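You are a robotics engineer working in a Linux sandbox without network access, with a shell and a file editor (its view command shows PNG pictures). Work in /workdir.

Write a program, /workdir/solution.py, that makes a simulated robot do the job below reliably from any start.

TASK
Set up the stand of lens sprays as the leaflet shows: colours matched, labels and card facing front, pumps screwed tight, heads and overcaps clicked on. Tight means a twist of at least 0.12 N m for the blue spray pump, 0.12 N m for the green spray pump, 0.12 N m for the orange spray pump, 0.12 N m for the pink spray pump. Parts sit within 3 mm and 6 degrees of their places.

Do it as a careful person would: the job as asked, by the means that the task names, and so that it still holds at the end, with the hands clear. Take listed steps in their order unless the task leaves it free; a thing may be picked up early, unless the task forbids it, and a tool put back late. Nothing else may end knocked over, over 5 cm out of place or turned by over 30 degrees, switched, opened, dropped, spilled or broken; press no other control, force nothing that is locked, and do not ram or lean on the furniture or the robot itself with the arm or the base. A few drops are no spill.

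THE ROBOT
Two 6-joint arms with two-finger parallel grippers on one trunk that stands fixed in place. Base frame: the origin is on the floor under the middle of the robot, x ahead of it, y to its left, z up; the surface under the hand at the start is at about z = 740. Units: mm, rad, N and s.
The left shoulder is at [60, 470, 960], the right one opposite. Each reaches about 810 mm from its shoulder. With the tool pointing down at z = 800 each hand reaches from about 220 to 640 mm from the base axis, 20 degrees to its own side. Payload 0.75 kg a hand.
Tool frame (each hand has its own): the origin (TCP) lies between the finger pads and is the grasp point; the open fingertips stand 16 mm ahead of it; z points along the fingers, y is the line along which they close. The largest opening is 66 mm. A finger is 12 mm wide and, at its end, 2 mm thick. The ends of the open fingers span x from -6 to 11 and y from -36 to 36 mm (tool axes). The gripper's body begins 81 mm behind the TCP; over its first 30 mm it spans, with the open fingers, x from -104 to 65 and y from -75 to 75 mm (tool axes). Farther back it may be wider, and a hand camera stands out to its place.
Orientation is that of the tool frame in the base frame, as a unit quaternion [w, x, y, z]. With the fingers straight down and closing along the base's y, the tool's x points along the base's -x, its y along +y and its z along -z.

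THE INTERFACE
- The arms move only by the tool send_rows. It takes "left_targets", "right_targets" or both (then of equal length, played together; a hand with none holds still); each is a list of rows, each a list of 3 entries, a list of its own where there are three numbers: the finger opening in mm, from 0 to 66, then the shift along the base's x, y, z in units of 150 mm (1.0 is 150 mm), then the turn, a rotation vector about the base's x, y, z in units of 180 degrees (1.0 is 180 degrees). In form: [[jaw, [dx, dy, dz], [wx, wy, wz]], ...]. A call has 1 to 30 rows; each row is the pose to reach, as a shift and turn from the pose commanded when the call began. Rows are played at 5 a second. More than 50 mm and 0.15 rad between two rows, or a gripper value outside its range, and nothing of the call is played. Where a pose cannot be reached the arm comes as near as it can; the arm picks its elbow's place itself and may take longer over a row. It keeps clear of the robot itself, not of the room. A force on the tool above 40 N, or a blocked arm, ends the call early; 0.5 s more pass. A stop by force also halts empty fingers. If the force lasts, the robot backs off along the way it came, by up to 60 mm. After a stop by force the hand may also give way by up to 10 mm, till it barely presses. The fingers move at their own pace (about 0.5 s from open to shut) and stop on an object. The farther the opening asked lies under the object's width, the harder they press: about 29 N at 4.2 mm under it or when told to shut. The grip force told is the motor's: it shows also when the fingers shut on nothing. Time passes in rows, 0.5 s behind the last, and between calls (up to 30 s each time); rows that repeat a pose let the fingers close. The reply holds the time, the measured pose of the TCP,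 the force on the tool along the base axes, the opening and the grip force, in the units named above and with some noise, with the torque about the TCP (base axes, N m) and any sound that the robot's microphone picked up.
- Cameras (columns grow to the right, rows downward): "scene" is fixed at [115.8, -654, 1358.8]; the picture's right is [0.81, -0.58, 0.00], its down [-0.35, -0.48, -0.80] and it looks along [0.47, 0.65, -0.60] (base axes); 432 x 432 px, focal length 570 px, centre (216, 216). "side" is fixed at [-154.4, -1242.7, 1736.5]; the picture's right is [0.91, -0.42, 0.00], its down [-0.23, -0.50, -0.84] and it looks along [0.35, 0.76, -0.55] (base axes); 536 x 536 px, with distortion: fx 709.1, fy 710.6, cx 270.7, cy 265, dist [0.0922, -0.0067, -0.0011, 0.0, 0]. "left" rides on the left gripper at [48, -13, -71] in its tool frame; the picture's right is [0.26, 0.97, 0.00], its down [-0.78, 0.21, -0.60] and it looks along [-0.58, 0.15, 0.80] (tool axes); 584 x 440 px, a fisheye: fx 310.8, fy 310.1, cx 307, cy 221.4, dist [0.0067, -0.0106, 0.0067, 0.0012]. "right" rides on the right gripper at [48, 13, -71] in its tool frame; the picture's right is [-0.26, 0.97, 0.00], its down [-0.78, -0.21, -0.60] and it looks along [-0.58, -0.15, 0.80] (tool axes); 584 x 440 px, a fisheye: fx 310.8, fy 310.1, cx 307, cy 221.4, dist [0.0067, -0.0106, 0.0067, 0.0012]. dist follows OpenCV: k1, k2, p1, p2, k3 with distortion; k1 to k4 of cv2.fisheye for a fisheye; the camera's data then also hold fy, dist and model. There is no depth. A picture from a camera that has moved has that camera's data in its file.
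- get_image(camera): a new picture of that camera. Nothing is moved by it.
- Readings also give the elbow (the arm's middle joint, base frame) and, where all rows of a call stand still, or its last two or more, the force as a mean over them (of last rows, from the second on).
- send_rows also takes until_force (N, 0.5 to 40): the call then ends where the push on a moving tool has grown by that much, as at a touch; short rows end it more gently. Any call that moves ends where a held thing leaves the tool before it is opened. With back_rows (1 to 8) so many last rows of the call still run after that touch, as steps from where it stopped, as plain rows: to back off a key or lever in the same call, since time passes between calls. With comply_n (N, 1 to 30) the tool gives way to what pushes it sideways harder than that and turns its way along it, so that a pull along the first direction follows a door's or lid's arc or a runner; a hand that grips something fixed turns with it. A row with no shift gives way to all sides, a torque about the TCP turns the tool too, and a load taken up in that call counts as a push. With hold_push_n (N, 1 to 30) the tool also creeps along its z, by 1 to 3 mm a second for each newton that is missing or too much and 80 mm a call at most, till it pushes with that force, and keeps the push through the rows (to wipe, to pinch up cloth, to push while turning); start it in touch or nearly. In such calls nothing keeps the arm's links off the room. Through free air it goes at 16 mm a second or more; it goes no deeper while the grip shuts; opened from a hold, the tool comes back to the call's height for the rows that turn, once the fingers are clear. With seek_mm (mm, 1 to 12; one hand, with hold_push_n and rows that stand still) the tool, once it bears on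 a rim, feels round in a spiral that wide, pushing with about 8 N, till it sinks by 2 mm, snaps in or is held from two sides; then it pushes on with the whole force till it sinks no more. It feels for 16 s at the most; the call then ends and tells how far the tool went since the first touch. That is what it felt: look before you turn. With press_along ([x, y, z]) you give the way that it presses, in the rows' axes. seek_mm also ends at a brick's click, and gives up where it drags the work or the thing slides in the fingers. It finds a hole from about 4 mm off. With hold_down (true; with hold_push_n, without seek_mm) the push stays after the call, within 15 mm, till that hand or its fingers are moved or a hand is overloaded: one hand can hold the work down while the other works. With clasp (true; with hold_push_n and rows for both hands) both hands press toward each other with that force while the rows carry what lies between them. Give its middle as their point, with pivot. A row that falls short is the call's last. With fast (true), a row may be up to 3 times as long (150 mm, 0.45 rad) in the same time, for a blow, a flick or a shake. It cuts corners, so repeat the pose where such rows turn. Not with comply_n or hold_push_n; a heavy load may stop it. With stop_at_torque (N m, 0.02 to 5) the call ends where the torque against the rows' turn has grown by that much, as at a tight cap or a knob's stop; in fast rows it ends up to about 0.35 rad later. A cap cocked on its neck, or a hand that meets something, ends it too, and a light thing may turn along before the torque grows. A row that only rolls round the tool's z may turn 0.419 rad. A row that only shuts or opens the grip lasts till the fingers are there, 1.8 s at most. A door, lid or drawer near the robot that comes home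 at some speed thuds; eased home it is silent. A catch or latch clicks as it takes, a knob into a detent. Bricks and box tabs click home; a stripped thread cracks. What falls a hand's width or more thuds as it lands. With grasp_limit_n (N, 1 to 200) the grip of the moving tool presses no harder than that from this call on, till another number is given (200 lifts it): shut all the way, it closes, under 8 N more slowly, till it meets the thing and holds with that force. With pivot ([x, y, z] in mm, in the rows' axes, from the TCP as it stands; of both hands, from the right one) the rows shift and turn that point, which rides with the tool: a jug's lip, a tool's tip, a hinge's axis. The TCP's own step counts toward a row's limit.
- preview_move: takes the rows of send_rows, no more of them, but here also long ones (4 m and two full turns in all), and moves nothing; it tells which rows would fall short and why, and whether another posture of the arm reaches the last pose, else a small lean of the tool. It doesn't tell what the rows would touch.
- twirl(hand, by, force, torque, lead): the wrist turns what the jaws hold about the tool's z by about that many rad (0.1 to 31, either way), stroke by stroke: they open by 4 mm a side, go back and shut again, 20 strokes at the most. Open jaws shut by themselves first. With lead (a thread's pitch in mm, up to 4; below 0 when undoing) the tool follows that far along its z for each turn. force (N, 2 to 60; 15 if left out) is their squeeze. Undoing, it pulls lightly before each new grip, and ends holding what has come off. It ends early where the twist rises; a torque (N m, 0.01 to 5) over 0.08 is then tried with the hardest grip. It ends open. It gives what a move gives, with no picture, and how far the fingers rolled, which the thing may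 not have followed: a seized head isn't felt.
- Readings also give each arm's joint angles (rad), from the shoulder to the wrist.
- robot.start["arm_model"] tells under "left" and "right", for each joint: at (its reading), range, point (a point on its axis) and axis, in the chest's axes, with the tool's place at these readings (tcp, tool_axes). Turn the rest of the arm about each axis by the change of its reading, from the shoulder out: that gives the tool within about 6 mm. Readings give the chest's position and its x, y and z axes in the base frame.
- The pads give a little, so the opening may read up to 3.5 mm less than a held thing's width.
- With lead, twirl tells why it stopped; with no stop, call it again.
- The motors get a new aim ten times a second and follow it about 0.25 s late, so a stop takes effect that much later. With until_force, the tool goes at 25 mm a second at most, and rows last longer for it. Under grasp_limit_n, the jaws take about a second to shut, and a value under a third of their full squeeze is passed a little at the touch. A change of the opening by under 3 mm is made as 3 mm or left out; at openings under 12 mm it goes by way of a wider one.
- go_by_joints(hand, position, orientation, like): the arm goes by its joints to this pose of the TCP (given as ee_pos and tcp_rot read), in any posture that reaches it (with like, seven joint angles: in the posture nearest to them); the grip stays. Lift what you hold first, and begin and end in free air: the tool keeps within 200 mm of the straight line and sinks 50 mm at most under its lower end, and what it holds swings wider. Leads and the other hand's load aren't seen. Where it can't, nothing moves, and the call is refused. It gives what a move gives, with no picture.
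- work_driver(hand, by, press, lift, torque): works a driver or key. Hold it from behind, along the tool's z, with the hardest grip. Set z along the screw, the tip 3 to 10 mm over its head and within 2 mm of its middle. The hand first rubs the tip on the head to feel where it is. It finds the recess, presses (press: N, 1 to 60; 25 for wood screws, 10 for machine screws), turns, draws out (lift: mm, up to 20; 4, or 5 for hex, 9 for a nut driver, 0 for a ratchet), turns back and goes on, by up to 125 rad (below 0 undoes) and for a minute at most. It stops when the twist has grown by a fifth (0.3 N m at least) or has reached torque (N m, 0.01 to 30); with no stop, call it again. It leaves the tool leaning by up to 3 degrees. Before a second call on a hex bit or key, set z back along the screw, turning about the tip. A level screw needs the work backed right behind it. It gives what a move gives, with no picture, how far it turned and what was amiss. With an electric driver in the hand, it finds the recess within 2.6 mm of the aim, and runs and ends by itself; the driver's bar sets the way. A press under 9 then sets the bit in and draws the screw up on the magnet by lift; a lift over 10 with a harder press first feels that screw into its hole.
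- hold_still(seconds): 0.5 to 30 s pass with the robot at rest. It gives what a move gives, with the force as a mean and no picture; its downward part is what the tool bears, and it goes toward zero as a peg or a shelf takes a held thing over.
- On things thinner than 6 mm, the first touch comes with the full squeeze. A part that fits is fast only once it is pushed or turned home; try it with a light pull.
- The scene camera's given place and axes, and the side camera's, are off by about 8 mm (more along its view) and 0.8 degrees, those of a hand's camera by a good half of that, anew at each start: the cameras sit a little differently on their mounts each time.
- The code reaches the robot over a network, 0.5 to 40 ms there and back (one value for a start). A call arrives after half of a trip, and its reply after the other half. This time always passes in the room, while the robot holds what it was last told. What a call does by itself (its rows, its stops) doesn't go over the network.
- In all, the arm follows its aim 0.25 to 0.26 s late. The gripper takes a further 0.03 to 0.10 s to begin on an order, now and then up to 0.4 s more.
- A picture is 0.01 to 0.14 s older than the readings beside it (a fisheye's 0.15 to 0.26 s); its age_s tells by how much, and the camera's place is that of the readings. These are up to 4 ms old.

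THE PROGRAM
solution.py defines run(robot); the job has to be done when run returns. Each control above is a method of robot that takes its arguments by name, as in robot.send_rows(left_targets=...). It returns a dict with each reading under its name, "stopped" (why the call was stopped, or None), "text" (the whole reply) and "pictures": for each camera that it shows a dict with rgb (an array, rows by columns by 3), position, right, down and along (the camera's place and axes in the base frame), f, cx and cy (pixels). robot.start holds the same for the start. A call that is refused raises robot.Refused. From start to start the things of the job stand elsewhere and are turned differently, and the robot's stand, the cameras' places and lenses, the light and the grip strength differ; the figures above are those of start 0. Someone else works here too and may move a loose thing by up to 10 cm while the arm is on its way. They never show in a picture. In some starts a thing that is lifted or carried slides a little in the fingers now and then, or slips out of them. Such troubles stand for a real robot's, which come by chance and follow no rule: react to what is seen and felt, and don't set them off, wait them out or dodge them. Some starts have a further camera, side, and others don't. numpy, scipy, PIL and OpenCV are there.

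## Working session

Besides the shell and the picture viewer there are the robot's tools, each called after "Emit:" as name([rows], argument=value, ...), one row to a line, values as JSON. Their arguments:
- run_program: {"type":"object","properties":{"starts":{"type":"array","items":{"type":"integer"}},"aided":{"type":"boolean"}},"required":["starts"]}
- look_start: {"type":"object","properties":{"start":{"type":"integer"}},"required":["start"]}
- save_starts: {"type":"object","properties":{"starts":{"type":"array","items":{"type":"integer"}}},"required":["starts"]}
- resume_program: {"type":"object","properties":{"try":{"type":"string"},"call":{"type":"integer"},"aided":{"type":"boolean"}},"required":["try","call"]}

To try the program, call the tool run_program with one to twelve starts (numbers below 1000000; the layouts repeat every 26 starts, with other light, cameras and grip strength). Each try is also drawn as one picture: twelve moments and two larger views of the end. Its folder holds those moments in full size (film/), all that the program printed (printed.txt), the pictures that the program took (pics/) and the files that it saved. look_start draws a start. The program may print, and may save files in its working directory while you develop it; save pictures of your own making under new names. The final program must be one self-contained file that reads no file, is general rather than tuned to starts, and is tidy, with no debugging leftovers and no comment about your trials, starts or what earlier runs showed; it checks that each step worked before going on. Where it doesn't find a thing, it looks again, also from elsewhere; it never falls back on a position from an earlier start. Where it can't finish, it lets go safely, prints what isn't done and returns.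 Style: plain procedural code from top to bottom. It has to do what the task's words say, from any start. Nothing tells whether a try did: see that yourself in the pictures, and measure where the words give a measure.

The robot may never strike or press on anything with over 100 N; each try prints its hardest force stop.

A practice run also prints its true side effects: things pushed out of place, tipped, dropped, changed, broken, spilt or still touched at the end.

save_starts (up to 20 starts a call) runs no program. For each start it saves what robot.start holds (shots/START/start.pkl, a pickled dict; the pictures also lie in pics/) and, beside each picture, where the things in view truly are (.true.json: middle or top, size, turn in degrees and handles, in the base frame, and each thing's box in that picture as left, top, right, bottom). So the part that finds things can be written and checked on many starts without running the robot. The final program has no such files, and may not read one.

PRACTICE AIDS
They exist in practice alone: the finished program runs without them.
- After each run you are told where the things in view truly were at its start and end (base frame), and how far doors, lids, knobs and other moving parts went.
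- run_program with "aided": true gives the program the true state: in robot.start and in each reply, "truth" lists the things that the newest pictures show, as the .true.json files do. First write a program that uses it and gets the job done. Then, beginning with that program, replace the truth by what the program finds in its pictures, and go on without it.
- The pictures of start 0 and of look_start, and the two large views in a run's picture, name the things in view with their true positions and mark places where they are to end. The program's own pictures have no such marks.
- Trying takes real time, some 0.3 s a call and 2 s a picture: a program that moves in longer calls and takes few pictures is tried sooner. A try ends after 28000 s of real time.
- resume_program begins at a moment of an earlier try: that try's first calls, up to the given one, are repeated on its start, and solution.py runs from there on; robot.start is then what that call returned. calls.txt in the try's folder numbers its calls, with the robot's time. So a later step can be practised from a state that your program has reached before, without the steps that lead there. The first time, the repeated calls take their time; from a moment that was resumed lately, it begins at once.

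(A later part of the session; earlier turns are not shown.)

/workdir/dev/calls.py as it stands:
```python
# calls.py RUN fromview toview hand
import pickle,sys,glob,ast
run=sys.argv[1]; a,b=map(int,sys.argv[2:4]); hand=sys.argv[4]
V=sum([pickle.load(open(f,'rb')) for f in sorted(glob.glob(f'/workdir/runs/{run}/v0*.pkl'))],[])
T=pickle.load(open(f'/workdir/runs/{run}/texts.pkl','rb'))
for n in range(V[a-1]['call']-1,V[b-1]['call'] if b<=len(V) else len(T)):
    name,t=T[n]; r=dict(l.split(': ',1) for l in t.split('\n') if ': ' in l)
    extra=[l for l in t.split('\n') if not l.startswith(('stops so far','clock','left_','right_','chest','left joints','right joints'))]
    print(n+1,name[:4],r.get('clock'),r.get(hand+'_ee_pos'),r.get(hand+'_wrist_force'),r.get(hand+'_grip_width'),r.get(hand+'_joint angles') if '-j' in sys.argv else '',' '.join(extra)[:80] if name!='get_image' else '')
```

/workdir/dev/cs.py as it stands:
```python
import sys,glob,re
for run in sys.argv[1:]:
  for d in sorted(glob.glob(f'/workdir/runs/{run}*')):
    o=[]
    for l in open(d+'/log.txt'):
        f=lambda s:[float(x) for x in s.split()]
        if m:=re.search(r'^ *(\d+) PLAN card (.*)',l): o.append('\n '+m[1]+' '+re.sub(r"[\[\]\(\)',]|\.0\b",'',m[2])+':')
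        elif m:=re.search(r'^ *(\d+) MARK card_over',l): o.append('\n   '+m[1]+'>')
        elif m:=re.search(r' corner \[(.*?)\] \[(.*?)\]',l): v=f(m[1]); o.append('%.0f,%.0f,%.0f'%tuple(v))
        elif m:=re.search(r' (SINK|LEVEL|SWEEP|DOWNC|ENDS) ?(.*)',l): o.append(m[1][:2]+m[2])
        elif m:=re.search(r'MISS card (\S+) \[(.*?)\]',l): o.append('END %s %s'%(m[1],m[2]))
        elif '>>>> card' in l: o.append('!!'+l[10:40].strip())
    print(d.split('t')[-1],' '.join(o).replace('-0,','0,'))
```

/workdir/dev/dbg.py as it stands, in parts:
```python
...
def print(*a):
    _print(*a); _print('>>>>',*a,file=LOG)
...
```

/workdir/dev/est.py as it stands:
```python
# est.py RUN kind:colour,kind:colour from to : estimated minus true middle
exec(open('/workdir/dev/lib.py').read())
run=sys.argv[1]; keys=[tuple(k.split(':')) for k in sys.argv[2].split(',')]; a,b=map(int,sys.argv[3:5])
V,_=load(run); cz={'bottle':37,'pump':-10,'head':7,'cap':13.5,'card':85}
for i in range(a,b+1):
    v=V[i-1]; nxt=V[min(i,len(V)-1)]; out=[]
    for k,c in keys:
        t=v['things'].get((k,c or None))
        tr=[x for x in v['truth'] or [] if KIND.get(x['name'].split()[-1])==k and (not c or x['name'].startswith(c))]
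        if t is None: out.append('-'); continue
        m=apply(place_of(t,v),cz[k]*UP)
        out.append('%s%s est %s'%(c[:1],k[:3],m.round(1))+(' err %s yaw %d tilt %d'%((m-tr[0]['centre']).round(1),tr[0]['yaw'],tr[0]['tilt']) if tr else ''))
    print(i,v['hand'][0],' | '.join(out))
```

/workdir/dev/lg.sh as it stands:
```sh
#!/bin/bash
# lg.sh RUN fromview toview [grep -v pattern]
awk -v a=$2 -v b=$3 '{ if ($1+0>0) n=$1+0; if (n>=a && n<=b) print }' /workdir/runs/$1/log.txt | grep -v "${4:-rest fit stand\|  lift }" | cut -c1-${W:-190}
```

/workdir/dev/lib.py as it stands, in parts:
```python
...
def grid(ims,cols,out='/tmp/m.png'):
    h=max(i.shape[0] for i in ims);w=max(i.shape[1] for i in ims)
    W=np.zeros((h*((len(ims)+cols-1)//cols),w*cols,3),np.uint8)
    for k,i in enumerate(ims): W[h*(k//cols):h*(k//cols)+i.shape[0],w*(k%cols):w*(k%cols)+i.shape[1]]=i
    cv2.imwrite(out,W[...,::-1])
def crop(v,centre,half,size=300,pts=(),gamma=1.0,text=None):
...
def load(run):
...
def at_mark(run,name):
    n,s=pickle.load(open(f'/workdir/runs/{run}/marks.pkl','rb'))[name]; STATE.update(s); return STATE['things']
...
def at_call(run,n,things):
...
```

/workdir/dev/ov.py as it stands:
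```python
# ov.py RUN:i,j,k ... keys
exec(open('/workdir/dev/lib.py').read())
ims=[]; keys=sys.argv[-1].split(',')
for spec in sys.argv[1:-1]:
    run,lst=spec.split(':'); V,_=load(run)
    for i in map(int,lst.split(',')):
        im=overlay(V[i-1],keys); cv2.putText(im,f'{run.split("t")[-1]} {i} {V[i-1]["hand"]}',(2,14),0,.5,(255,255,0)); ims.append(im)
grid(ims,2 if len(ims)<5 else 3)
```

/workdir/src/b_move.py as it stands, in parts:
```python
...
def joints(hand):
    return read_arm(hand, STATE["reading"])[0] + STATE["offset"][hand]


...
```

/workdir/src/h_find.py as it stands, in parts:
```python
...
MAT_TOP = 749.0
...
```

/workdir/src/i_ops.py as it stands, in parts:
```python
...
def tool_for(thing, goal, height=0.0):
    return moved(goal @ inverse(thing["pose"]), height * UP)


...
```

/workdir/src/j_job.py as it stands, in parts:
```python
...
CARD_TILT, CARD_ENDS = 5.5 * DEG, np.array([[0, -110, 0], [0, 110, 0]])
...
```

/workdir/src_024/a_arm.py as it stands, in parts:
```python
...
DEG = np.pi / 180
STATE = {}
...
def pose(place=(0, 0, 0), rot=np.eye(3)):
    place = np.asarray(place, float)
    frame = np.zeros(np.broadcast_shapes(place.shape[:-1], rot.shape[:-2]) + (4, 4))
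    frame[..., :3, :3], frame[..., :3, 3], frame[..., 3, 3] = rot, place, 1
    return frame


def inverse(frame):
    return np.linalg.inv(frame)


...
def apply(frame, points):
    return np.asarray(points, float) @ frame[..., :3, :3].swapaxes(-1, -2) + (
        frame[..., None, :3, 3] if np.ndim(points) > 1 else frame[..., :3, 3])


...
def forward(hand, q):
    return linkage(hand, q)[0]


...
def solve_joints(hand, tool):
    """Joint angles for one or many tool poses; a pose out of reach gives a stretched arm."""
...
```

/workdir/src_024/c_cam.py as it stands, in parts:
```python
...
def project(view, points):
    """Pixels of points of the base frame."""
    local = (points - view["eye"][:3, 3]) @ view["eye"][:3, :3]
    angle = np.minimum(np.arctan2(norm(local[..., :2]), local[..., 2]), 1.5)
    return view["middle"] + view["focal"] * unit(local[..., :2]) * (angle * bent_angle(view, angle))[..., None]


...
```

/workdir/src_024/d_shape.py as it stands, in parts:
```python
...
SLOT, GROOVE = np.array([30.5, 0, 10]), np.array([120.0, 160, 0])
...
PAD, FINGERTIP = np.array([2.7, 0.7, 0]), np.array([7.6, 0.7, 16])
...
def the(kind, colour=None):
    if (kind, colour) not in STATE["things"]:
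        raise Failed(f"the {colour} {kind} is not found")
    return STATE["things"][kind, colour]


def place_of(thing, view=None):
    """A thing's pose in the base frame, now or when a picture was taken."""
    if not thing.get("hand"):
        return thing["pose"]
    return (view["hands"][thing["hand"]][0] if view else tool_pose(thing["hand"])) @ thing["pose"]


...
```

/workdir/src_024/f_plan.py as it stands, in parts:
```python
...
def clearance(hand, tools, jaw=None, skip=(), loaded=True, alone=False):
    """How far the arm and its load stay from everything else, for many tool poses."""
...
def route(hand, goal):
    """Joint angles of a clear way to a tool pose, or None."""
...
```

```bash
cd /workdir; python3 dev/cs.py 025 | cut -c1-330; W=200 dev/lg.sh 025_start67 22 32 zzz
```

```text
52 
 23 left 0 -85 30  4.1 -91 30  0.5 -4: 
 25 right -60 89 60  3 89 60  2 0: 
 36 left 60 -91 30  3.5 -89 30  4.2 0: 
   41> 2,-4,25 1,-4,23 -1,-4,21 -3,-4,18 0,2,17 1,3,15 2,4,13 SI 1,6,10 1,7,7 1,8,1 END 0.57  1.53 19.78 
 73 left 0 -86 35  5.7 -90 30  1.1 -4: 
   78> -2,2,21 -1,3,19 1,6,18 2,6,19 2,6,19 2,7,18 0,7,18 0,6,18 
   88> 3,2,34 2,-1,33 -1,-1,27 -1,0,24 -2,1,21 0,2,20 0,2,19 -1,2,18 0,2,17 SI 1,3,14 1,3,11 1,3,11 1,3,10 EN[ 0.36 13.12 10.56] 33.68 1,2,7 LE30 0,0,2 LE6 0,0,-2 DO0 END 0.61 -1.25 -1.44
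58 
 22 left 102 -77 19  51.3 -91 20  11.5 -12: 
   28> 4,3,36 4,2,36 3,-1,38 0,-3,35 0,-3,35 0,-2,32 -1,0,17 SI -1,-3,23 -1,1,17 -1,2,11 0,3,10 EN[-0.42 14.35  8.34] 31.57 1,2,8 LE31 3,3,1 LE5 2,2,5 DO6 1,1,4 DO4 END 0.61 -1.67 -0.73
64 
 22 left 102 -85 30  7.8 -91 30  4.6 -4: 
   28> 2,-1,33 2,0,30 1,-2,27 -3,-2,20 -3,-2,20 0,2,18 1,2,18 1,2,16 SI 1,3,15 1,4,12 1,5,9 EN[ 0.23 13.88  8.01] 29.84 1,2,3 LE27 -2,-1,1 LE9 -2,-1,3 DO3 END 0.73 -2.1  -0.85
65 
 22 left 0 -86 60  1.3 -91 60  0.2 0: 
   27> -2,3,25 0,3,24 0,4,24 0,4,24 0,6,22 1,6,20 0,6,18 0,7,16 SI 0,8,14 0,8,13 0,9,10 EN[ 0.11 18.68  9.43] 30.88 3,2,10 LE31 1,1,9 LE14 1,0,1 DO2 END 0.67 -2.72 -1.32
66 
 22 left 102 -76 24  43 -90 25  9.2 -12: 
   28> 0,4,23 -4,5,16 SI -4,3,20 -3,3,22 -4,3,19 -2,6,17 -1,6,14 -1,5,15 0,7,13 0,7,13 EN[-2.52  8.51 19.04] 28.35 4,-15,45 !!its corner has left the slot 
 42 right -102 90 30  4.9 90 30  5.4 0: 
   47> -3,-2,24 -1,-3,21 -1,-4,20 -1,-4,20 1,-6,19 2,-8,19 3,-8,19 3,-6,19 -1,-3,20 -2,-3,19 
   59> 1,1,37 1,0,30 0,0,30 0,0,29 0,1,29 0,-1,29 0,-2,24 1,-3,23 0,-3,21 -1,-2,20 -1,-2,19 0,-4,16 SI 0,-4,12 0,-5,10 EN[  0.44 -15.59   8.48] 31.07 1,0,13 LE35 1,0,8 LE11 1,0,2 DO3 END 0.66 -1.15 -2.87
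67 
 22 left 102 -70 33  39.5 -90 35  3.7 -16: !!the left arm was stopped: sto !!the card is not found !!the card is not found !!the card is not found
68 
 22 left 0 -86 60  1.2 -90 60  0.1 0: 
   27> 0,-3,32 -1,-2,27 0,-1,26 1,-1,26 1,-1,24 1,-1,23 1,-1,23 0,-2,21 -1,-2,19 -2,-1,17 -2,-1,17 0,1,15 SI 0,1,15 2,5,13 4,6,6 EN[ 0.15  8.52 12.  ] 23.38 -1,2,6 LE30 -1,0,1 LE6 -1,0,1 DO3 END 0.67 -2.41 -0.62
69 
 22 left 0 -86 60  1.2 -90 60  0.1 0: 
   27> 4,-2,34 0,-3,29 -1,-2,26 -2,-1,24 0,1,23 1,3,20 1,3,18 2,2,18 1,4,14 SI 1,4,13 1,6,9 EN[-0.17 16.05  9.99] 32.4 1,2,0 LE25 -9,-2,14 LE31 1,-3,1 LE16 -3,-6,7 LE14 0,-5,3 DO3 END 0.65 -1.44 -1.43
70 
 26 left 0 -85 30  7.7 -90 30  0.5 -4: 
 28 right -60 90 60  3 90 60  2 0: 
 41 left 60 -90 30  3.5 -89 30  7.2 0: 
   46> -18,1,11 
   49> 0,2,25 2,2,23 2,1,23 0,-1,23 0,-1,22 1,-1,22 1,-1,22 1,-1,22 -1,-1,17 -3,-1,17 0,4,15 1,3,16 1,3,12 SI 2,2,9 2,2,9 2,3,7 2,3,5 2,4,1 END 0.53 -0.14 18.71 
 91 left 60 -85 35  8.5 -90 30  3 -4: 
   97> 0,-1,26 1,-2,27 -1,-1,22 -1,0,20 0,0,20 0,0,20 2,2,20 4,2,19 3,1,17 4,1,17 SI 3,-1,17 5,0,14 2,1,8 EN[ 0.65  6.06 10.54] 26.53 2,1,8 LE30 2,1,-1 LE3 2,0,-4 DO-3 END 0.71 -2.31 -1.27
71 
 22 left 102 -75 29  35.4 -90 30  10.5 -12: 
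   28> 4,0,23 3,-3,23 3,-5,28 0,-7,14 SI -2,-7,17 0,-7,22 -2,-5,17 -2,-5,17 0,-3,16 0,-3,15 0,-2,14 3,-2,13 EN[-0.3  -2.77 19.76] 20.15 -6,0,18 LE34 7,-6,29 !!its corner has left the slot 
   47> -15,5,23 -8,5,38 -11,8,19 -3,11,29 0,14,30 -1,17,17 SI 1,16,23 4,17,28 4,18,21 5,19,21 2,20,14 3,22,9 EN[-0.31 24.95 13.15] 24.29 !!the left arm cannot reach alo 
 62 right -102 91 30  4.9 90 30  5.6 0: 
   67> 0,2,28 0,1,26 1,2,28 1,0,23 1,0,23 1,0,23 0,3,24 -1,3,24 -1,3,23 0,0,21 -1,-2,16 SI -1,-2,15 -1,-3,14 -1,-3,14 -1,-6,9 EN[  0.17 -18.38   5.47] 27.77 4,-2,11 LE32 0,1,13 LE14 1,0,6 DO6 3,-1,3 DO3 END 0.59 -1.75 -3.64
74 
 31 left 0 -81 50  2.6 -90 50  0.2 -4: 
 34 right -60 90 50  3.1 90 50  2 0: 
 45 left 60 -90 50  3.1 -88 50  2.1 0: 
   50> 3,-3,30 2,-4,25 1,-4,23 -1,-4,20 -2,-4,18 -2,-3,17 0,1,17 2,1,17 1,1,15 0,1,11 SI 1,2,9 1,4,7 1,7,2 END 0.47  0.96 20.34 
 81 left 0 -84 45  2.7 -90 40  0.2 -4: 
   86> 2,-3,34 0,-2,27 -1,-1,24 0,-1,24 1,-1,22 -1,0,19 0,1,17 0,2,15 SI 0,3,13 0,4,9 EN[-0.23 14.67  8.99] 32.29 0,4,6 LE31 -6,1,13 LE28 -5,-1,5 LE29 -9,-2,12 LE30 -2,-8,8 LE24 -4,-8,10 LE16 -2,-9,8 DO8 -1,-8,7 DO7 END 0.57 -1.13 -0.71
76 
 22 left 0 -84 30  3.9 -90 30  1 -4: 
   26> 1,-3,30 0,-2,25 -1,-1,23 1,1,20 2,1,20 0,2,13 SI 1,2,13 1,2,11 0,3,4 EN[-0.44 12.21  6.12] 27.94 1,4,6 LE30 -3,-1,3 LE11 -2,-1,1 DO1 END 0.65 -1.34 -0.86
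  22 MARK card 48
  22 PLAN card ([('left', (102), [([-70.0, 33.0], '', 39.5), ([-90.0, 35.0], '', 3.7)])], -16)
  23 rest fit card 0.61 [ 0.39 -0.41  0.4 ] -0.11
  24 rest fit card 0.57 [-0.12  0.11  0.08] -0.08
  25 rest fit card 0.5 [-0.05  0.02 -0.02] -0.01
  25     desc (2.5)2.3/1.9 (0.7)2.4/1.8 (1.1)0.0/-0.9 (1.1)0.0/-0.6 (1.7)0.0/0.3 (0.5)1.9/1.0 (1.1)0.0/2.0 [-0.33  0.28] -1.1  
  25 width 6.7 16.0
  25    lift [-2.76 -0.06  0.24] [ 0.14  0.94 -0.44]
  25    lift [-2.45 -2.94  4.86] [ 0.53  0.28 -0.96]
  25    lift [-1.3  -2.59  4.54] [ 0.13  0.38 -0.36]
  25    lift [-0.9  -2.58  4.64] [ 0.14  0.4  -0.31]
  25    lift [-1.39 -2.49  4.33] [ 0.05  0.81 -0.14]
  25    lift [-1.33 -2.52  9.36] [ 0.01  0.03 -0.18]
  25    lift [-1.25 -2.02 12.08] [-0.1   0.05 -0.05]
  25    lift [-1.56 -1.85 17.03] [-0.09  0.65  0.24]
  25    lift [ 4.44  8.42 30.28] [-0.13 -0.56  0.32]
  25    lift [ 3.58  6.29 36.  ] [-0.19 -0.45  0.65]
  25 width 2.9
  26 held fit card [0.11 0.75] [  8.87 -14.1   -9.47] [5.6  3.47 0.6 ]
  26 MARK card_left 78
  26   SAID stopped in row 3 (left hand): the held thing left the tool; the commanded pose is now the measured one
>>>> card: the left arm was stopped: stopped in row 3 (left hand): the held thing left the tool; the commanded pose is now the measured one
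  26 TROUBLE card_to_slot 81
  27 rest fit stand 0.77 [ 1.63  1.89 -0.67] -0.0
  29 card fit [0.04 0.06 0.04 0.05]
  31 card fit [0.11 0.1  0.09 0.1 ]
>>>> card: the card is not found
  31 TROUBLE card_to_slot 97
  32 rest fit stand 0.78 [-1.93  0.56 -1.13] -0.04
```

```bash
cd /workdir && cat > dev/cardgrip.py <<'EOF'
exec(open('/workdir/dev/lib.py').read())
ims=[]
for spec in sys.argv[1:]:
    run,lst=spec.split(':'); V,_=load(run)
    for i in map(int,lst.split(',')):
        v=V[i-1]; c=V[i]['things']['card',None]
        if not c.get('hand'): c=at_mark(run,'card_left')['card',None]
        h=c['hand']; STATE['things']=v['things']
        tool=v['hands'][h][0]; g=inverse(c['pose'])
        print(run,i,'pad on card',apply(g,PAD+(0,0,2)).round(0),'tip',apply(g,PAD+(0,0,16)).round(0),'pitch %.0f'%(np.arctan2(-g[2,2],-g[1,2])/DEG),'q',solve_joints(h,tool).round(2))
        ims.append(crop(v,project(v,tool[:3,3]),45,290,text=f'{run[-2:]} {i}',gamma=.7))
grid(ims,4)
EOF
python3 dev/cardgrip.py 025_start67:26 025_start58:26,28 025_start66:26,28 025_start71:26,28 025_start64:26; python3 dev/calls.py 025_start67 25 27 left | tail -12 | cut -c1-200
```

```text
025_start67 26 pad on card [ -1.  99. 153.] tip [ -0.  88. 146.] pitch 32 q [ 0.22  1.05  0.54  0.93  1.09 -1.48]
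025_start58 26 pad on card [ -3. 105. 152.] tip [ -2.  92. 148.] pitch 16 q [ 0.1   1.1   0.52  1.23  1.24 -1.63]
025_start58 28 pad on card [  1. 103. 155.] tip [  1.  90. 151.] pitch 17 q [ 0.4   1.02  0.57  1.16  1.19 -1.44]
025_start66 26 pad on card [  2.  99. 147.] tip [  2.  86. 142.] pitch 21 q [ 0.09  1.1   0.52  1.15  1.25 -1.62]
025_start66 28 pad on card [ -3.  98. 153.] tip [ -3.  85. 148.] pitch 21 q [ 0.39  1.09  0.39  1.06  1.24 -1.3 ]
025_start71 26 pad on card [ -2.  99. 155.] tip [ -2.  86. 148.] pitch 27 q [ 0.11  1.07  0.55  1.07  1.23 -1.6 ]
025_start71 28 pad on card [ -2. 100. 153.] tip [ -2.  88. 147.] pitch 26 q [ 0.41  1.05  0.4   0.93  1.27 -1.23]
025_start64 26 pad on card [  3. 100. 154.] tip [  3.  87. 147.] pitch 28 q [ 0.22  0.99  0.67  1.05  1.28 -1.57]
75 send 116.7 [685.2, 179.4, 935.2] [21.5, -3.4, -2.3] 3.2  
76 send 118.6 [684.1, 177.4, 937.0] [5.4, -1.3, -3.0] 2.9  
77 send 123.5 [683.3, 177.2, 937.0] [4.1, -1.5, -2.9] 2.6  
78 get_ None None None None  
79 send 128.6 [683.1, 176.7, 937.1] [3.3, 0.0, -2.9] 2.6  
80 send 130.6 [647.4, 214.5, 993.9] [-9.6, 1.8, -2.4] 0.0  stopped in row 3 (left hand): the held thing left the tool; the commanded pose i
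81 go_b 131.4 [647.9, 214.8, 1004.1] [12.7, -1.5, -0.9] 0.0  
82 send 133.3 [648.0, 214.8, 1004.3] [-2.7, 0.1, -0.6] 12.2  
83 send 136.4 [634.2, 246.5, 1058.8] [16.4, -2.9, 0.2] 12.2  
84 send 139.8 [297.0, 438.4, 1012.1] [5.0, -1.0, 1.0] 12.2  
85 send 143.5 [297.0, 438.5, 1012.0] [5.7, -1.8, 1.5] 12.2  
86 get_ None None None None  
```

View /tmp/m.png

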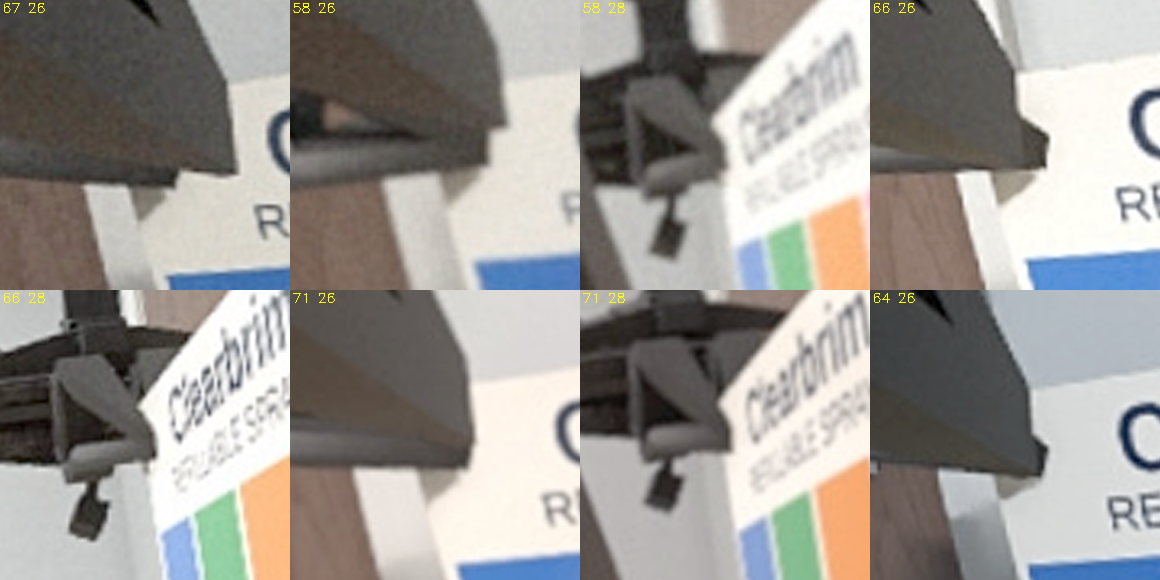

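```bash
cd /workdir && python3 dev/ov.py 025_start67:25,26,29,30 card,holder; python3 dev/calls.py 025_start67 24 27 left | cut -c1-150 | head -32; python3 - <<'EOF'
exec(open('/workdir/dev/lib.py').read())
V,_=load('025_start67')
for i in (24,25,26): print([t for t in V[i]['truth'] if 'card' in t['name']])
T=at_mark('025_start67','card_left'); c=T['card',None]; print(apply(inverse(T['holder',None]['pose'])@place_of(c),CARD_ENDS)-GROOVE)
EOF
```

```text
53 get_ None None None None  
54 send 95.2 [672.7, 203.5, 938.2] [-16.8, 3.1, 0.8] 34.9  
55 get_ None None None None  
56 send 96.9 [680.8, 178.9, 921.2] [-14.9, 3.1, 0.6] 34.9  
57 send 98.3 [683.9, 175.2, 907.2] [-16.9, 4.0, 0.2] 34.9  
58 send 99.0 [682.0, 173.4, 905.3] [-14.9, 3.2, 1.7] 34.9  
59 send 99.7 [681.7, 172.4, 903.5] [-15.9, 4.5, 0.6] 34.9  
60 send 100.5 [683.3, 172.3, 904.4] [-5.4, 1.3, 2.3] 34.9  
61 send 101.2 [681.7, 172.0, 905.0] [-17.0, 3.2, 0.6] 34.9  
62 send 101.9 [682.3, 173.2, 904.7] [-14.3, 3.6, 0.6] 34.9  
63 send 102.6 [683.5, 173.9, 903.7] [5.6, -2.1, 2.0] 34.9  
64 send 103.3 [682.1, 173.5, 901.8] [6.5, -1.7, 0.3] 34.9  
65 send 106.8 [680.8, 172.7, 899.7] [5.0, 0.4, 1.2] 6.7  
66 send 107.7 [678.1, 172.9, 899.9] [-10.9, 4.1, 0.0] 5.8  
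67 send 108.6 [678.6, 170.2, 904.4] [-15.3, 4.4, -0.2] 5.8  
68 send 109.5 [679.7, 170.4, 904.1] [-3.4, 0.9, -1.7] 6.1  
69 send 110.4 [680.1, 170.4, 904.2] [4.2, -1.2, -3.5] 6.4  
70 send 111.3 [679.6, 170.5, 903.9] [14.8, -4.1, -3.8] 6.1  
71 send 112.2 [679.7, 170.4, 908.9] [22.3, -6.6, -3.6] 6.4  
72 send 113.1 [679.8, 170.9, 911.6] [13.4, -4.7, -4.7] 6.4  
73 send 114.0 [679.6, 171.2, 916.5] [3.1, -2.3, -6.6] 6.4  
74 send 115.5 [686.0, 181.5, 929.5] [10.4, -3.0, -2.9] 3.2  
75 send 116.7 [685.2, 179.4, 935.2] [21.5, -3.4, -2.3] 3.2  
76 send 118.6 [684.1, 177.4, 937.0] [5.4, -1.3, -3.0] 2.9  
77 send 123.5 [683.3, 177.2, 937.0] [4.1, -1.5, -2.9] 2.6  
78 get_ None None None None  
79 send 128.6 [683.1, 176.7, 937.1] [3.3, 0.0, -2.9] 2.6  
80 send 130.6 [647.4, 214.5, 993.9] [-9.6, 1.8, -2.4] 0.0  stopped in row 3 (left hand): the held thing left the tool; the commanded pose i
81 go_b 131.4 [647.9, 214.8, 1004.1] [12.7, -1.5, -0.9] 0.0  
82 send 133.3 [648.0, 214.8, 1004.3] [-2.7, 0.1, -0.6] 12.2  
83 send 136.4 [634.2, 246.5, 1058.8] [16.4, -2.9, 0.2] 12.2  
84 send 139.8 [297.0, 438.4, 1012.1] [5.0, -1.0, 1.0] 12.2  
[{'name': 'header card', 'centre': [690.0, 80.0, 835.0], 'size': [220.0, 3.0, 170.0], 'yaw': -90.0, 'tilt': 2, 'foot_top_z': [750.0, 920.0]}]
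[{'name': 'header card', 'centre': [712.0, 87.0, 869.0], 'size': [220.0, 3.0, 170.0], 'yaw': -82.0, 'tilt': 7, 'foot_top_z': [781.0, 958.0]}]
[{'name': 'header card', 'centre': [673.0, 178.0, 767.0], 'size': [220.0, 3.0, 170.0], 'yaw': -83.0, 'tilt': 101, 'foot_top_z': [748.0, 787.0]}]
[[ 46.74 -91.71  32.23]
 [ 13.5  125.54  42.14]]
```

View /tmp/m.png

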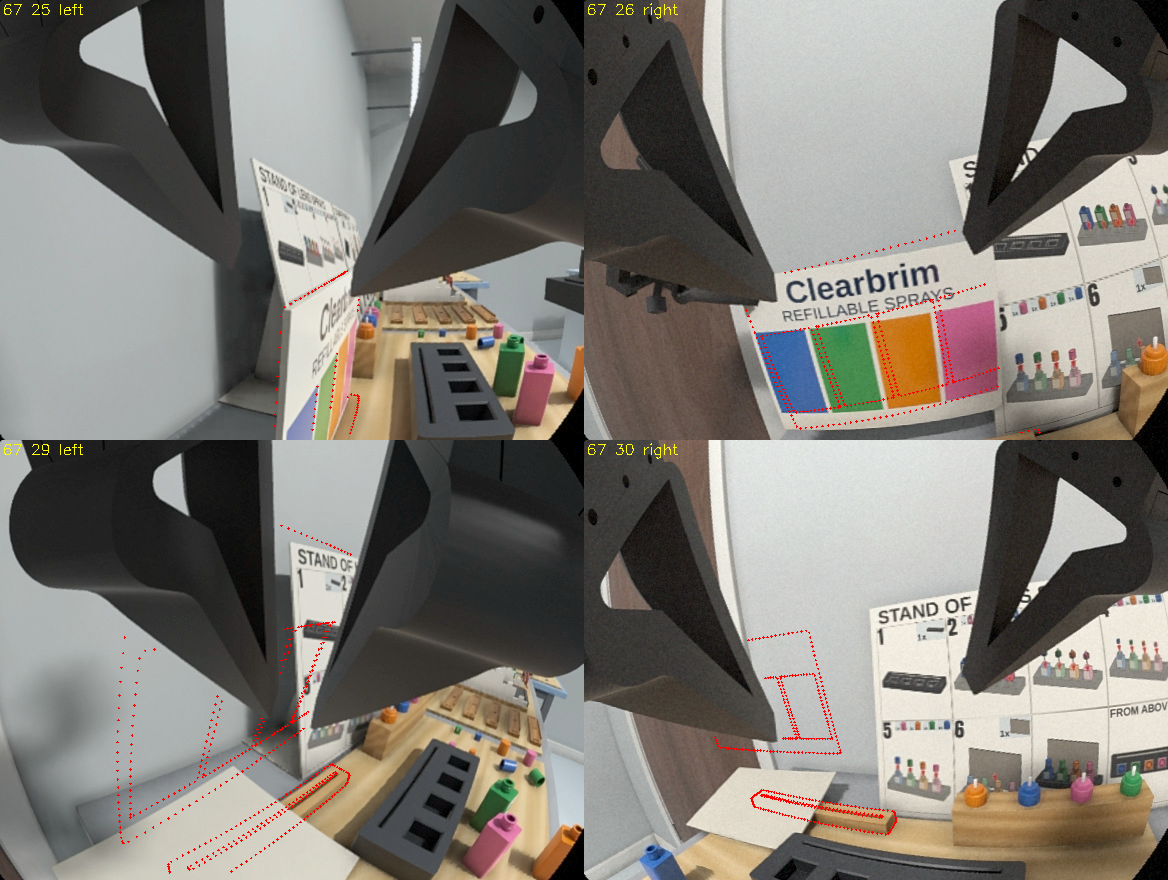

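```bash
cd /workdir && python3 - <<'EOF'
exec(open('/workdir/dev/lib.py').read())
run='025_start67'
T=pickle.load(open(f'/workdir/runs/{run}/texts.pkl','rb'))
for n in (73,75,76,78,79):
    print(n+1,[l for l in T[n][1].split('\n') if l.startswith(('left_grip','left_joint','left_ft','stopped','heard'))])
V,_=load(run)
T=at_mark(run,'card_left'); c=T['card',None]
between = pose((420, 0, MAT_TOP + 145), the("stand")["pose"][:3, :3])
at_call(run,79,T)
way=route('left',tool_for(c,between)); q0=joints('left')
print(q0,way)
for s in np.linspace(0,1,9):
    q=q0+(way[0]-q0)*s; t=forward('left',q)
    print(t[:3,3].round(),(apply(inverse(T['holder',None]['pose'])@t@c['pose'],[[0,-110,0],[0,-110,170]])).round().ravel(),clearance('left',t[None]))
EOF
grep -n "slip\|slid" -i runs/025_start67/*.txt | head; ls runs/025_start67 runs/025_start67/film
```

```text
74 ['left_ft_torque: [-0.04, 0.26, -0.29]', 'left_grip_width: 3.2', 'left_gripper_force: 12.9', 'left_joint angles: [0.229, 1.068, 0.0, 0.527, 0.887, 1.124, -1.436]']
76 ['left_ft_torque: [-0.11, 0.11, -0.11]', 'left_grip_width: 2.9', 'left_gripper_force: 30.9', 'left_joint angles: [0.236, 1.058, 0.0, 0.52, 0.874, 1.129, -1.412]']
77 ['left_ft_torque: [0.05, 0.23, -0.3]', 'left_grip_width: 2.6', 'left_gripper_force: 31.6', 'left_joint angles: [0.237, 1.052, 0.0, 0.531, 0.876, 1.124, -1.414]']
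79 ['left_ft_torque: [0.02, 0.22, -0.28]', 'left_grip_width: 2.6', 'left_gripper_force: 31.3', 'left_joint angles: [0.237, 1.052, 0.0, 0.531, 0.876, 1.124, -1.414]']
80 ['left_ft_torque: [-0.06, -0.14, 0.14]', 'left_grip_width: 0.0', 'left_gripper_force: 24.0', 'left_joint angles: [0.185, 0.738, 0.0, 0.948, 0.946, 1.087, -1.566]', 'stopped in row 3 (left hand): the held thing left the tool; the commanded pose is now the measured one']
[ 0.22  1.05  0.53  0.92  1.09 -1.47] [array([ 0.17,  0.76,  0.97,  1.  ,  1.05, -1.64]), array([ 0.53,  0.17,  1.71,  1.11,  0.87, -1.57])]
[693. 181. 946.] [167.  68.  32. 144.  57. 200.] [-2.01]
[689. 185. 951.] [164.  73.  37. 141.  62. 206.] [2.25]
[686. 190. 956.] [160.  77.  43. 137.  66. 211.] [6.29]
[682. 195. 961.] [156.  82.  48. 133.  71. 216.] [10.78]
[677. 199. 966.] [151.  86.  52. 129.  75. 220.] [15.31]
[672. 204. 971.] [146.  91.  57. 124.  80. 225.] [20.25]
[667. 209. 975.] [141.  96.  61. 118.  85. 230.] [24.98]
[661. 214. 979.] [135. 101.  66. 113.  89. 234.] [30.46]
[655. 218. 983.] [129. 105.  70. 107.  94. 238.] [35.32]
runs/025_start67:
calls.txt
film
film.png
log.txt
marks.pkl
pics
printed.txt
solution.py
steers.pkl
texts.pkl
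v0000.pkl
views.pkl

runs/025_start67/film:
00_0s.png
01_13s.png
02_30s.png
03_42s.png
04_55s.png
05_100s.png
06_113s.png
07_140s.png
08_155s.png
09_178s.png
10_214s.png
11_229s.png
```

View /workdir/runs/025_start67/film.png

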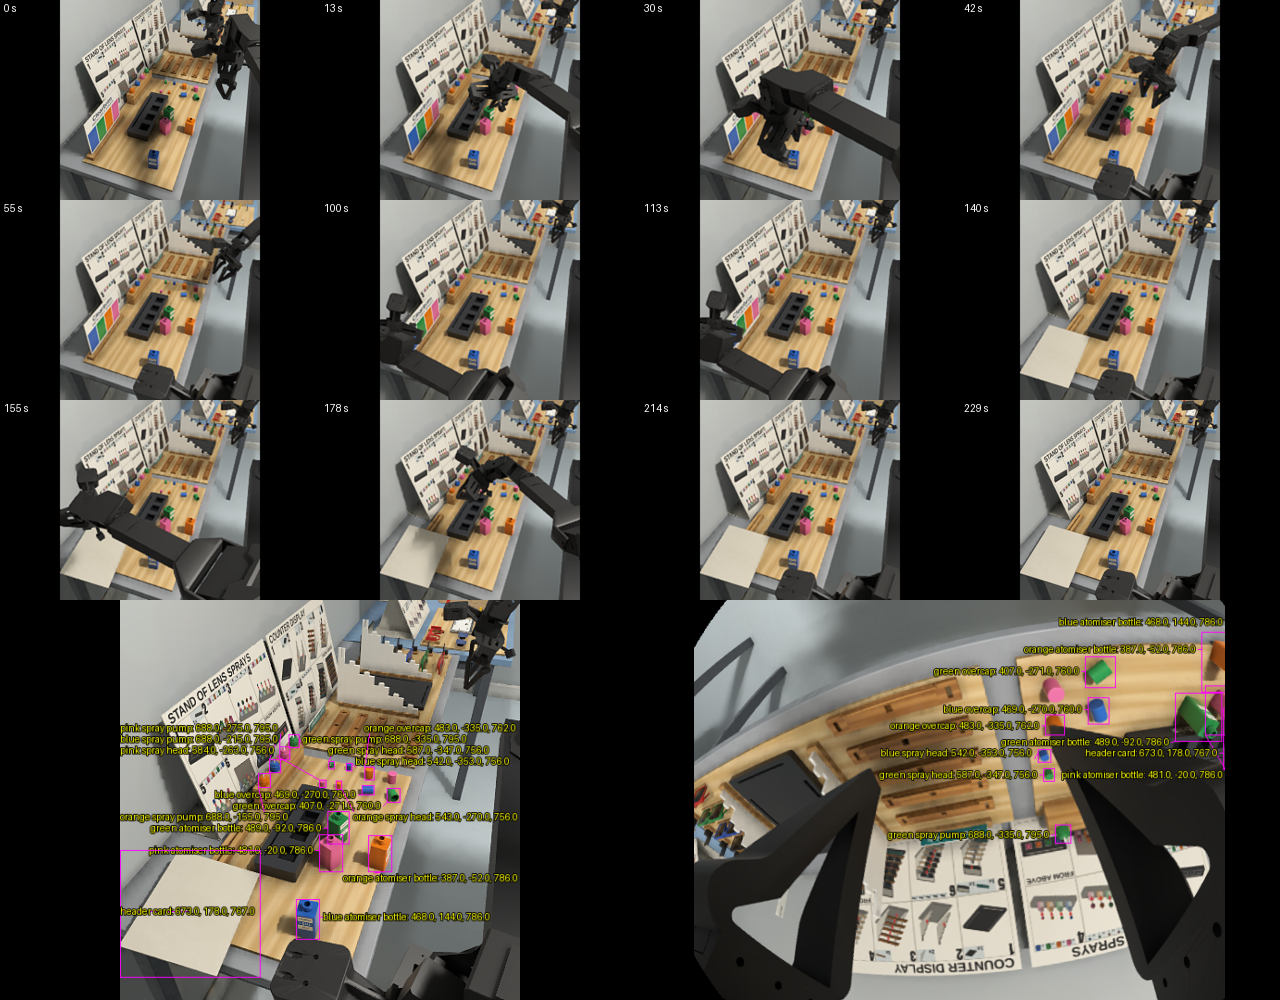

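```bash
cd /workdir && W=150 dev/lg.sh 025_start74 96 107 zzz | grep -v "held fit"; python3 dev/calls.py 025_start74 96 107 left -j | grep -v get_ | cut -c1-170; python3 dev/est.py 025_start74 card: 96 107; python3 dev/calls.py 025_start70 44 50 left -j | grep -v get_ | cut -c1-170; W=150 dev/lg.sh 025_start70 45 48 zzz
```

```text
  96   corner [0.22 4.22 9.12] [0.66 1.02 0.21]
  98 rest fit stand 0.55 [-0.02 -0.65  0.34] 0.1
  98  ENDS [-0.23 14.67  8.99] 32.29
  99   corner [0.16 4.04 5.63] [6.53 0.41 0.28]
  99  LEVEL 31
 100   corner [-5.5   0.81 13.14] [ 3.81 -0.6   0.17]
 100  LEVEL 28
 101   corner [-4.61 -0.51  5.03] [6.25 1.17 0.13]
 101  LEVEL 29
 102   corner [-9.2  -2.36 12.19] [4.68 0.32 0.34]
 102  LEVEL 30
 103   corner [-1.62 -7.51  8.12] [ 4.22  1.19 -0.39]
 103  LEVEL 24
 104   corner [-3.54 -8.44 10.  ] [ 1.53 -0.1  -0.3 ]
 104  LEVEL 16
 105   corner [-1.93 -8.73  7.86] [ 0.12  0.72 -0.34]
 105  DOWNC 8
 106   corner [-0.95 -8.5   6.55] [ 0.11  1.19 -0.31]
 106  DOWNC 7
 107 card fit [0.44 0.57 0.2  0.57]
 107 MISS card 0.57 [-1.13 -0.71] [ 0.11  0.79 -0.32]
>>>> Not done: blue bottle, green bottle, pink bottle
 107 MARK end 342
319 send 484.7 [505.1, 16.1, 936.0] [-6.7, 4.2, 1.3] 2.0 [0.623, 0.787, 0.0, 0.934, 0.675, 1.066, -1.206] 
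321 send 487.9 [503.7, 3.0, 932.7] [-5.9, 5.4, -0.2] 2.0 [0.646, 0.81, 0.0, 0.902, 0.661, 1.045, -1.187] 
323 send 491.2 [499.4, 10.8, 927.9] [12.5, -9.6, 1.7] 2.0 [0.611, 0.756, 0.0, 1.077, 0.864, 0.953, -1.412] 
325 send 495.7 [506.1, 1.9, 925.0] [-14.7, 10.0, -0.4] 2.0 [0.621, 0.826, 0.0, 0.937, 0.785, 1.019, -1.297] 
327 send 499.1 [502.5, 8.0, 921.4] [11.5, -8.2, -0.1] 2.0 [0.593, 0.785, 0.0, 1.084, 0.986, 0.951, -1.511] 
329 send 502.4 [511.1, 2.5, 921.2] [-14.6, 11.4, 2.2] 2.0 [0.595, 0.834, 0.0, 0.984, 0.939, 0.986, -1.445] 
331 send 506.1 [506.3, 10.0, 915.0] [12.5, -8.5, -1.3] 2.0 [0.576, 0.798, 0.0, 1.121, 1.096, 0.935, -1.63] 
333 send 509.7 [508.2, 12.3, 912.3] [3.8, -1.6, 8.9] 2.0 [0.564, 0.803, 0.0, 1.148, 1.173, 0.93, -1.7] 
335 send 512.7 [509.0, 12.0, 912.1] [5.1, -0.4, 11.4] 2.0 [0.562, 0.801, 0.0, 1.168, 1.215, 0.918, -1.733] 
337 send 514.1 [508.2, 12.2, 912.3] [-3.1, 1.0, 2.3] 2.0 [0.56, 0.801, 0.0, 1.168, 1.215, 0.923, -1.733] 
338 send 515.5 [508.7, 12.3, 912.1] [1.7, -1.5, 2.0] 24.2 [0.56, 0.801, 0.0, 1.168, 1.215, 0.92, -1.731] 
339 send 518.4 [508.1, 46.6, 944.6] [12.2, -7.1, -2.6] 24.2 [0.503, 0.695, 0.0, 1.25, 1.187, 0.988, -1.716] 
96 r car est [508.   25.7 867.7] err [ 1.  -2.3  1.7] yaw -90 tilt 7
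97 r car est [508.4  25.6 867.7] err [ 1.4 -2.4  1.7] yaw -90 tilt 7
98 r car est [508.5  25.9 867.2] err [ 1.5 -2.1  1.2] yaw -90 tilt 7
99 r car est [508.1  12.4 864.4] err [ 2.1 -2.6  1.4] yaw -90 tilt 7
100 r car est [505.1  13.6 860.1] err [ 0.1 -5.4  2.1] yaw -90 tilt 4
101 r car est [504.3   9.  865.4] err [-3.7 -5.   9.4] yaw -90 tilt 7
102 r car est [502.4   8.7 860.3] err [-4.6 -8.3  7.3] yaw -90 tilt 4
103 r car est [505.3   6.3 868.6] err [-8.7 -4.7 16.6] yaw -91 tilt 5
104 r car est [505.1   9.3 857.2] err [-6.9 -5.7 11.2] yaw -91 tilt 1
105 r car est [505.9   9.6 858.1] err [-7.1 -6.4 14.1] yaw -91 tilt 1
106 r car est [507.6  10.  855.6] err [-6.4 -6.  11.6] yaw -91 tilt 2
107 r car est [507.3  12.  854.6] err [-5.7 -4.  10.6] yaw -91 tilt 1
161 send 265.6 [418.0, 72.8, 1073.3] [-6.2, 4.4, -0.9] 28.6 [0.56, 0.248, 0.0, 1.529, 1.061, 0.997, -1.518] 
162 send 267.0 [414.8, 63.8, 1060.0] [1.2, 0.6, 3.3] 28.6 [0.579, 0.262, 0.0, 1.557, 1.1, 0.956, -1.564] 
163 send 267.9 [415.3, 64.1, 1056.6] [-1.7, 1.4, 1.2] 28.6 [0.579, 0.267, 0.0, 1.56, 1.096, 0.955, -1.559] 
164 send 268.6 [414.9, 65.2, 1055.2] [-2.4, 1.9, 0.8] 28.6 [0.576, 0.269, 0.0, 1.56, 1.096, 0.962, -1.566] 
165 send 270.8 [414.9, 65.2, 1055.0] [-2.5, 1.1, 1.1] 1.9 [0.576, 0.269, 0.0, 1.56, 1.096, 0.963, -1.566] 
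166 send 272.1 [415.2, 65.1, 1054.7] [-2.7, 1.6, 0.7] 1.9 [0.576, 0.271, 0.0, 1.56, 1.096, 0.963, -1.566] 
167 send 275.2 [415.3, 65.1, 1054.6] [-2.9, 1.5, 1.1] 1.9 [0.576, 0.271, 0.0, 1.56, 1.096, 0.963, -1.566] 
168 send 278.6 [415.3, 65.1, 1054.6] [-2.6, 0.8, -0.1] 1.9 [0.576, 0.271, 0.0, 1.56, 1.096, 0.963, -1.566] 
169 send 281.3 [635.6, 189.2, 965.3] [-8.9, 1.6, 0.3] 1.9 [0.208, 1.03, 0.0, 0.471, 0.908, 1.443, -1.45] 
170 send 285.6 [635.4, 189.0, 965.1] [-10.8, 2.5, 0.7] 1.9 [0.208, 1.03, 0.0, 0.471, 0.906, 1.443, -1.45] 
172 send 288.0 [635.4, 188.9, 965.1] [-10.3, 2.3, -0.2] 1.9 [0.208, 1.03, 0.0, 0.471, 0.906, 1.443, -1.45] 
173 send 289.1 [635.5, 188.9, 965.1] [-10.2, 2.1, -0.5] 1.9 [0.208, 1.03, 0.0, 0.471, 0.906, 1.443, -1.45] 
175 send 291.8 [632.7, 183.1, 940.2] [6.2, -1.9, -0.1] 1.9 [0.215, 1.124, 0.0, 0.368, 0.92, 1.491, -1.41] 
177 send 293.8 [631.5, 182.3, 935.3] [5.7, -1.7, -0.2] 1.9 [0.216, 1.124, 0.0, 0.386, 0.92, 1.487, -1.412] 
178 send 294.9 [633.3, 185.5, 945.1] [-8.0, 1.1, -0.5] 1.9 [0.209, 1.124, 0.0, 0.353, 0.922, 1.503, -1.398] 
179 send 295.8 [631.3, 182.1, 955.4] [-7.8, 1.8, 0.3] 1.9 [0.215, 1.126, 0.0, 0.319, 0.923, 1.517, -1.379] 
180 send 296.7 [628.6, 180.3, 946.7] [14.1, -4.2, 0.5] 1.9 [0.22, 1.119, 0.0, 0.356, 0.92, 1.51, -1.388] 
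181 send 297.6 [630.5, 183.2, 956.7] [-2.4, -0.4, -0.1] 1.9 [0.215, 1.119, 0.0, 0.323, 0.916, 1.522, -1.365] 
182 send 298.6 [628.9, 183.4, 956.6] [15.8, -3.2, -1.0] 1.9 [0.216, 1.096, 0.0, 0.368, 0.915, 1.511, -1.379] 
183 send 299.5 [630.6, 185.9, 974.2] [6.1, -0.9, -0.1] 1.9 [0.211, 1.096, 0.0, 0.312, 0.915, 1.532, -1.363] 
184 send 300.8 [630.0, 185.8, 972.6] [6.6, -1.3, 0.2] 1.9 [0.211, 1.096, 0.0, 0.316, 0.913, 1.532, -1.361] 
185 send 303.3 [630.0, 185.8, 972.5] [8.2, -0.4, 0.5] 1.9 [0.211, 1.096, 0.0, 0.318, 0.913, 1.532, -1.361] 
187 send 305.9 [630.0, 185.8, 972.5] [7.8, -0.4, 0.4] 1.9 [0.211, 1.096, 0.0, 0.318, 0.913, 1.532, -1.361] 
188 send 307.2 [630.0, 185.8, 972.3] [6.4, -1.6, 0.5] 1.9 [0.211, 1.096, 0.0, 0.318, 0.913, 1.532, -1.363] 
190 send 310.5 [637.6, 184.9, 951.5] [21.5, -3.6, 0.4] 1.9 [0.211, 1.052, 0.0, 0.476, 0.922, 1.421, -1.466] 
  46 rest fit holder 0.44 [-4.59  2.58  0.39] -0.4
  46 held fit card [0.53] [ 2.04 -1.75 -2.01] [-0.15  0.33  0.57]
  46 rest fit holder 0.43 [-0.54  0.08 -0.41] 0.04
  46 MARK card_over 174
  47 held fit card [0.44 0.46 0.45 0.4  0.41 0.27 0.15] [ 0.4  -1.73  1.3 ] [ 0.37  0.1  -0.44]
  47   corner [-17.86   0.83  11.29] [ 0.83  3.39 -0.81]
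  47    lift [-1.13 -0.8  -4.95] [0.18 0.78 0.06]
  47    lift [0.57 2.4  4.92] [-0.14  0.13  0.18]
  47    lift [-1.59 -1.01 15.29] [-0.38 -0.31 -0.17]
  47    lift [-4.19 -2.83  6.51] [ 0.06  0.69 -0.42]
  47    lift [-2.38  0.07 16.58] [0.07 0.25 0.12]
  47    lift [-3.88  0.28 16.44] [0.23 0.46 0.1 ]
  47    lift [-2.37  2.78 34.17] [-0.16 -1.25 -0.03]
```

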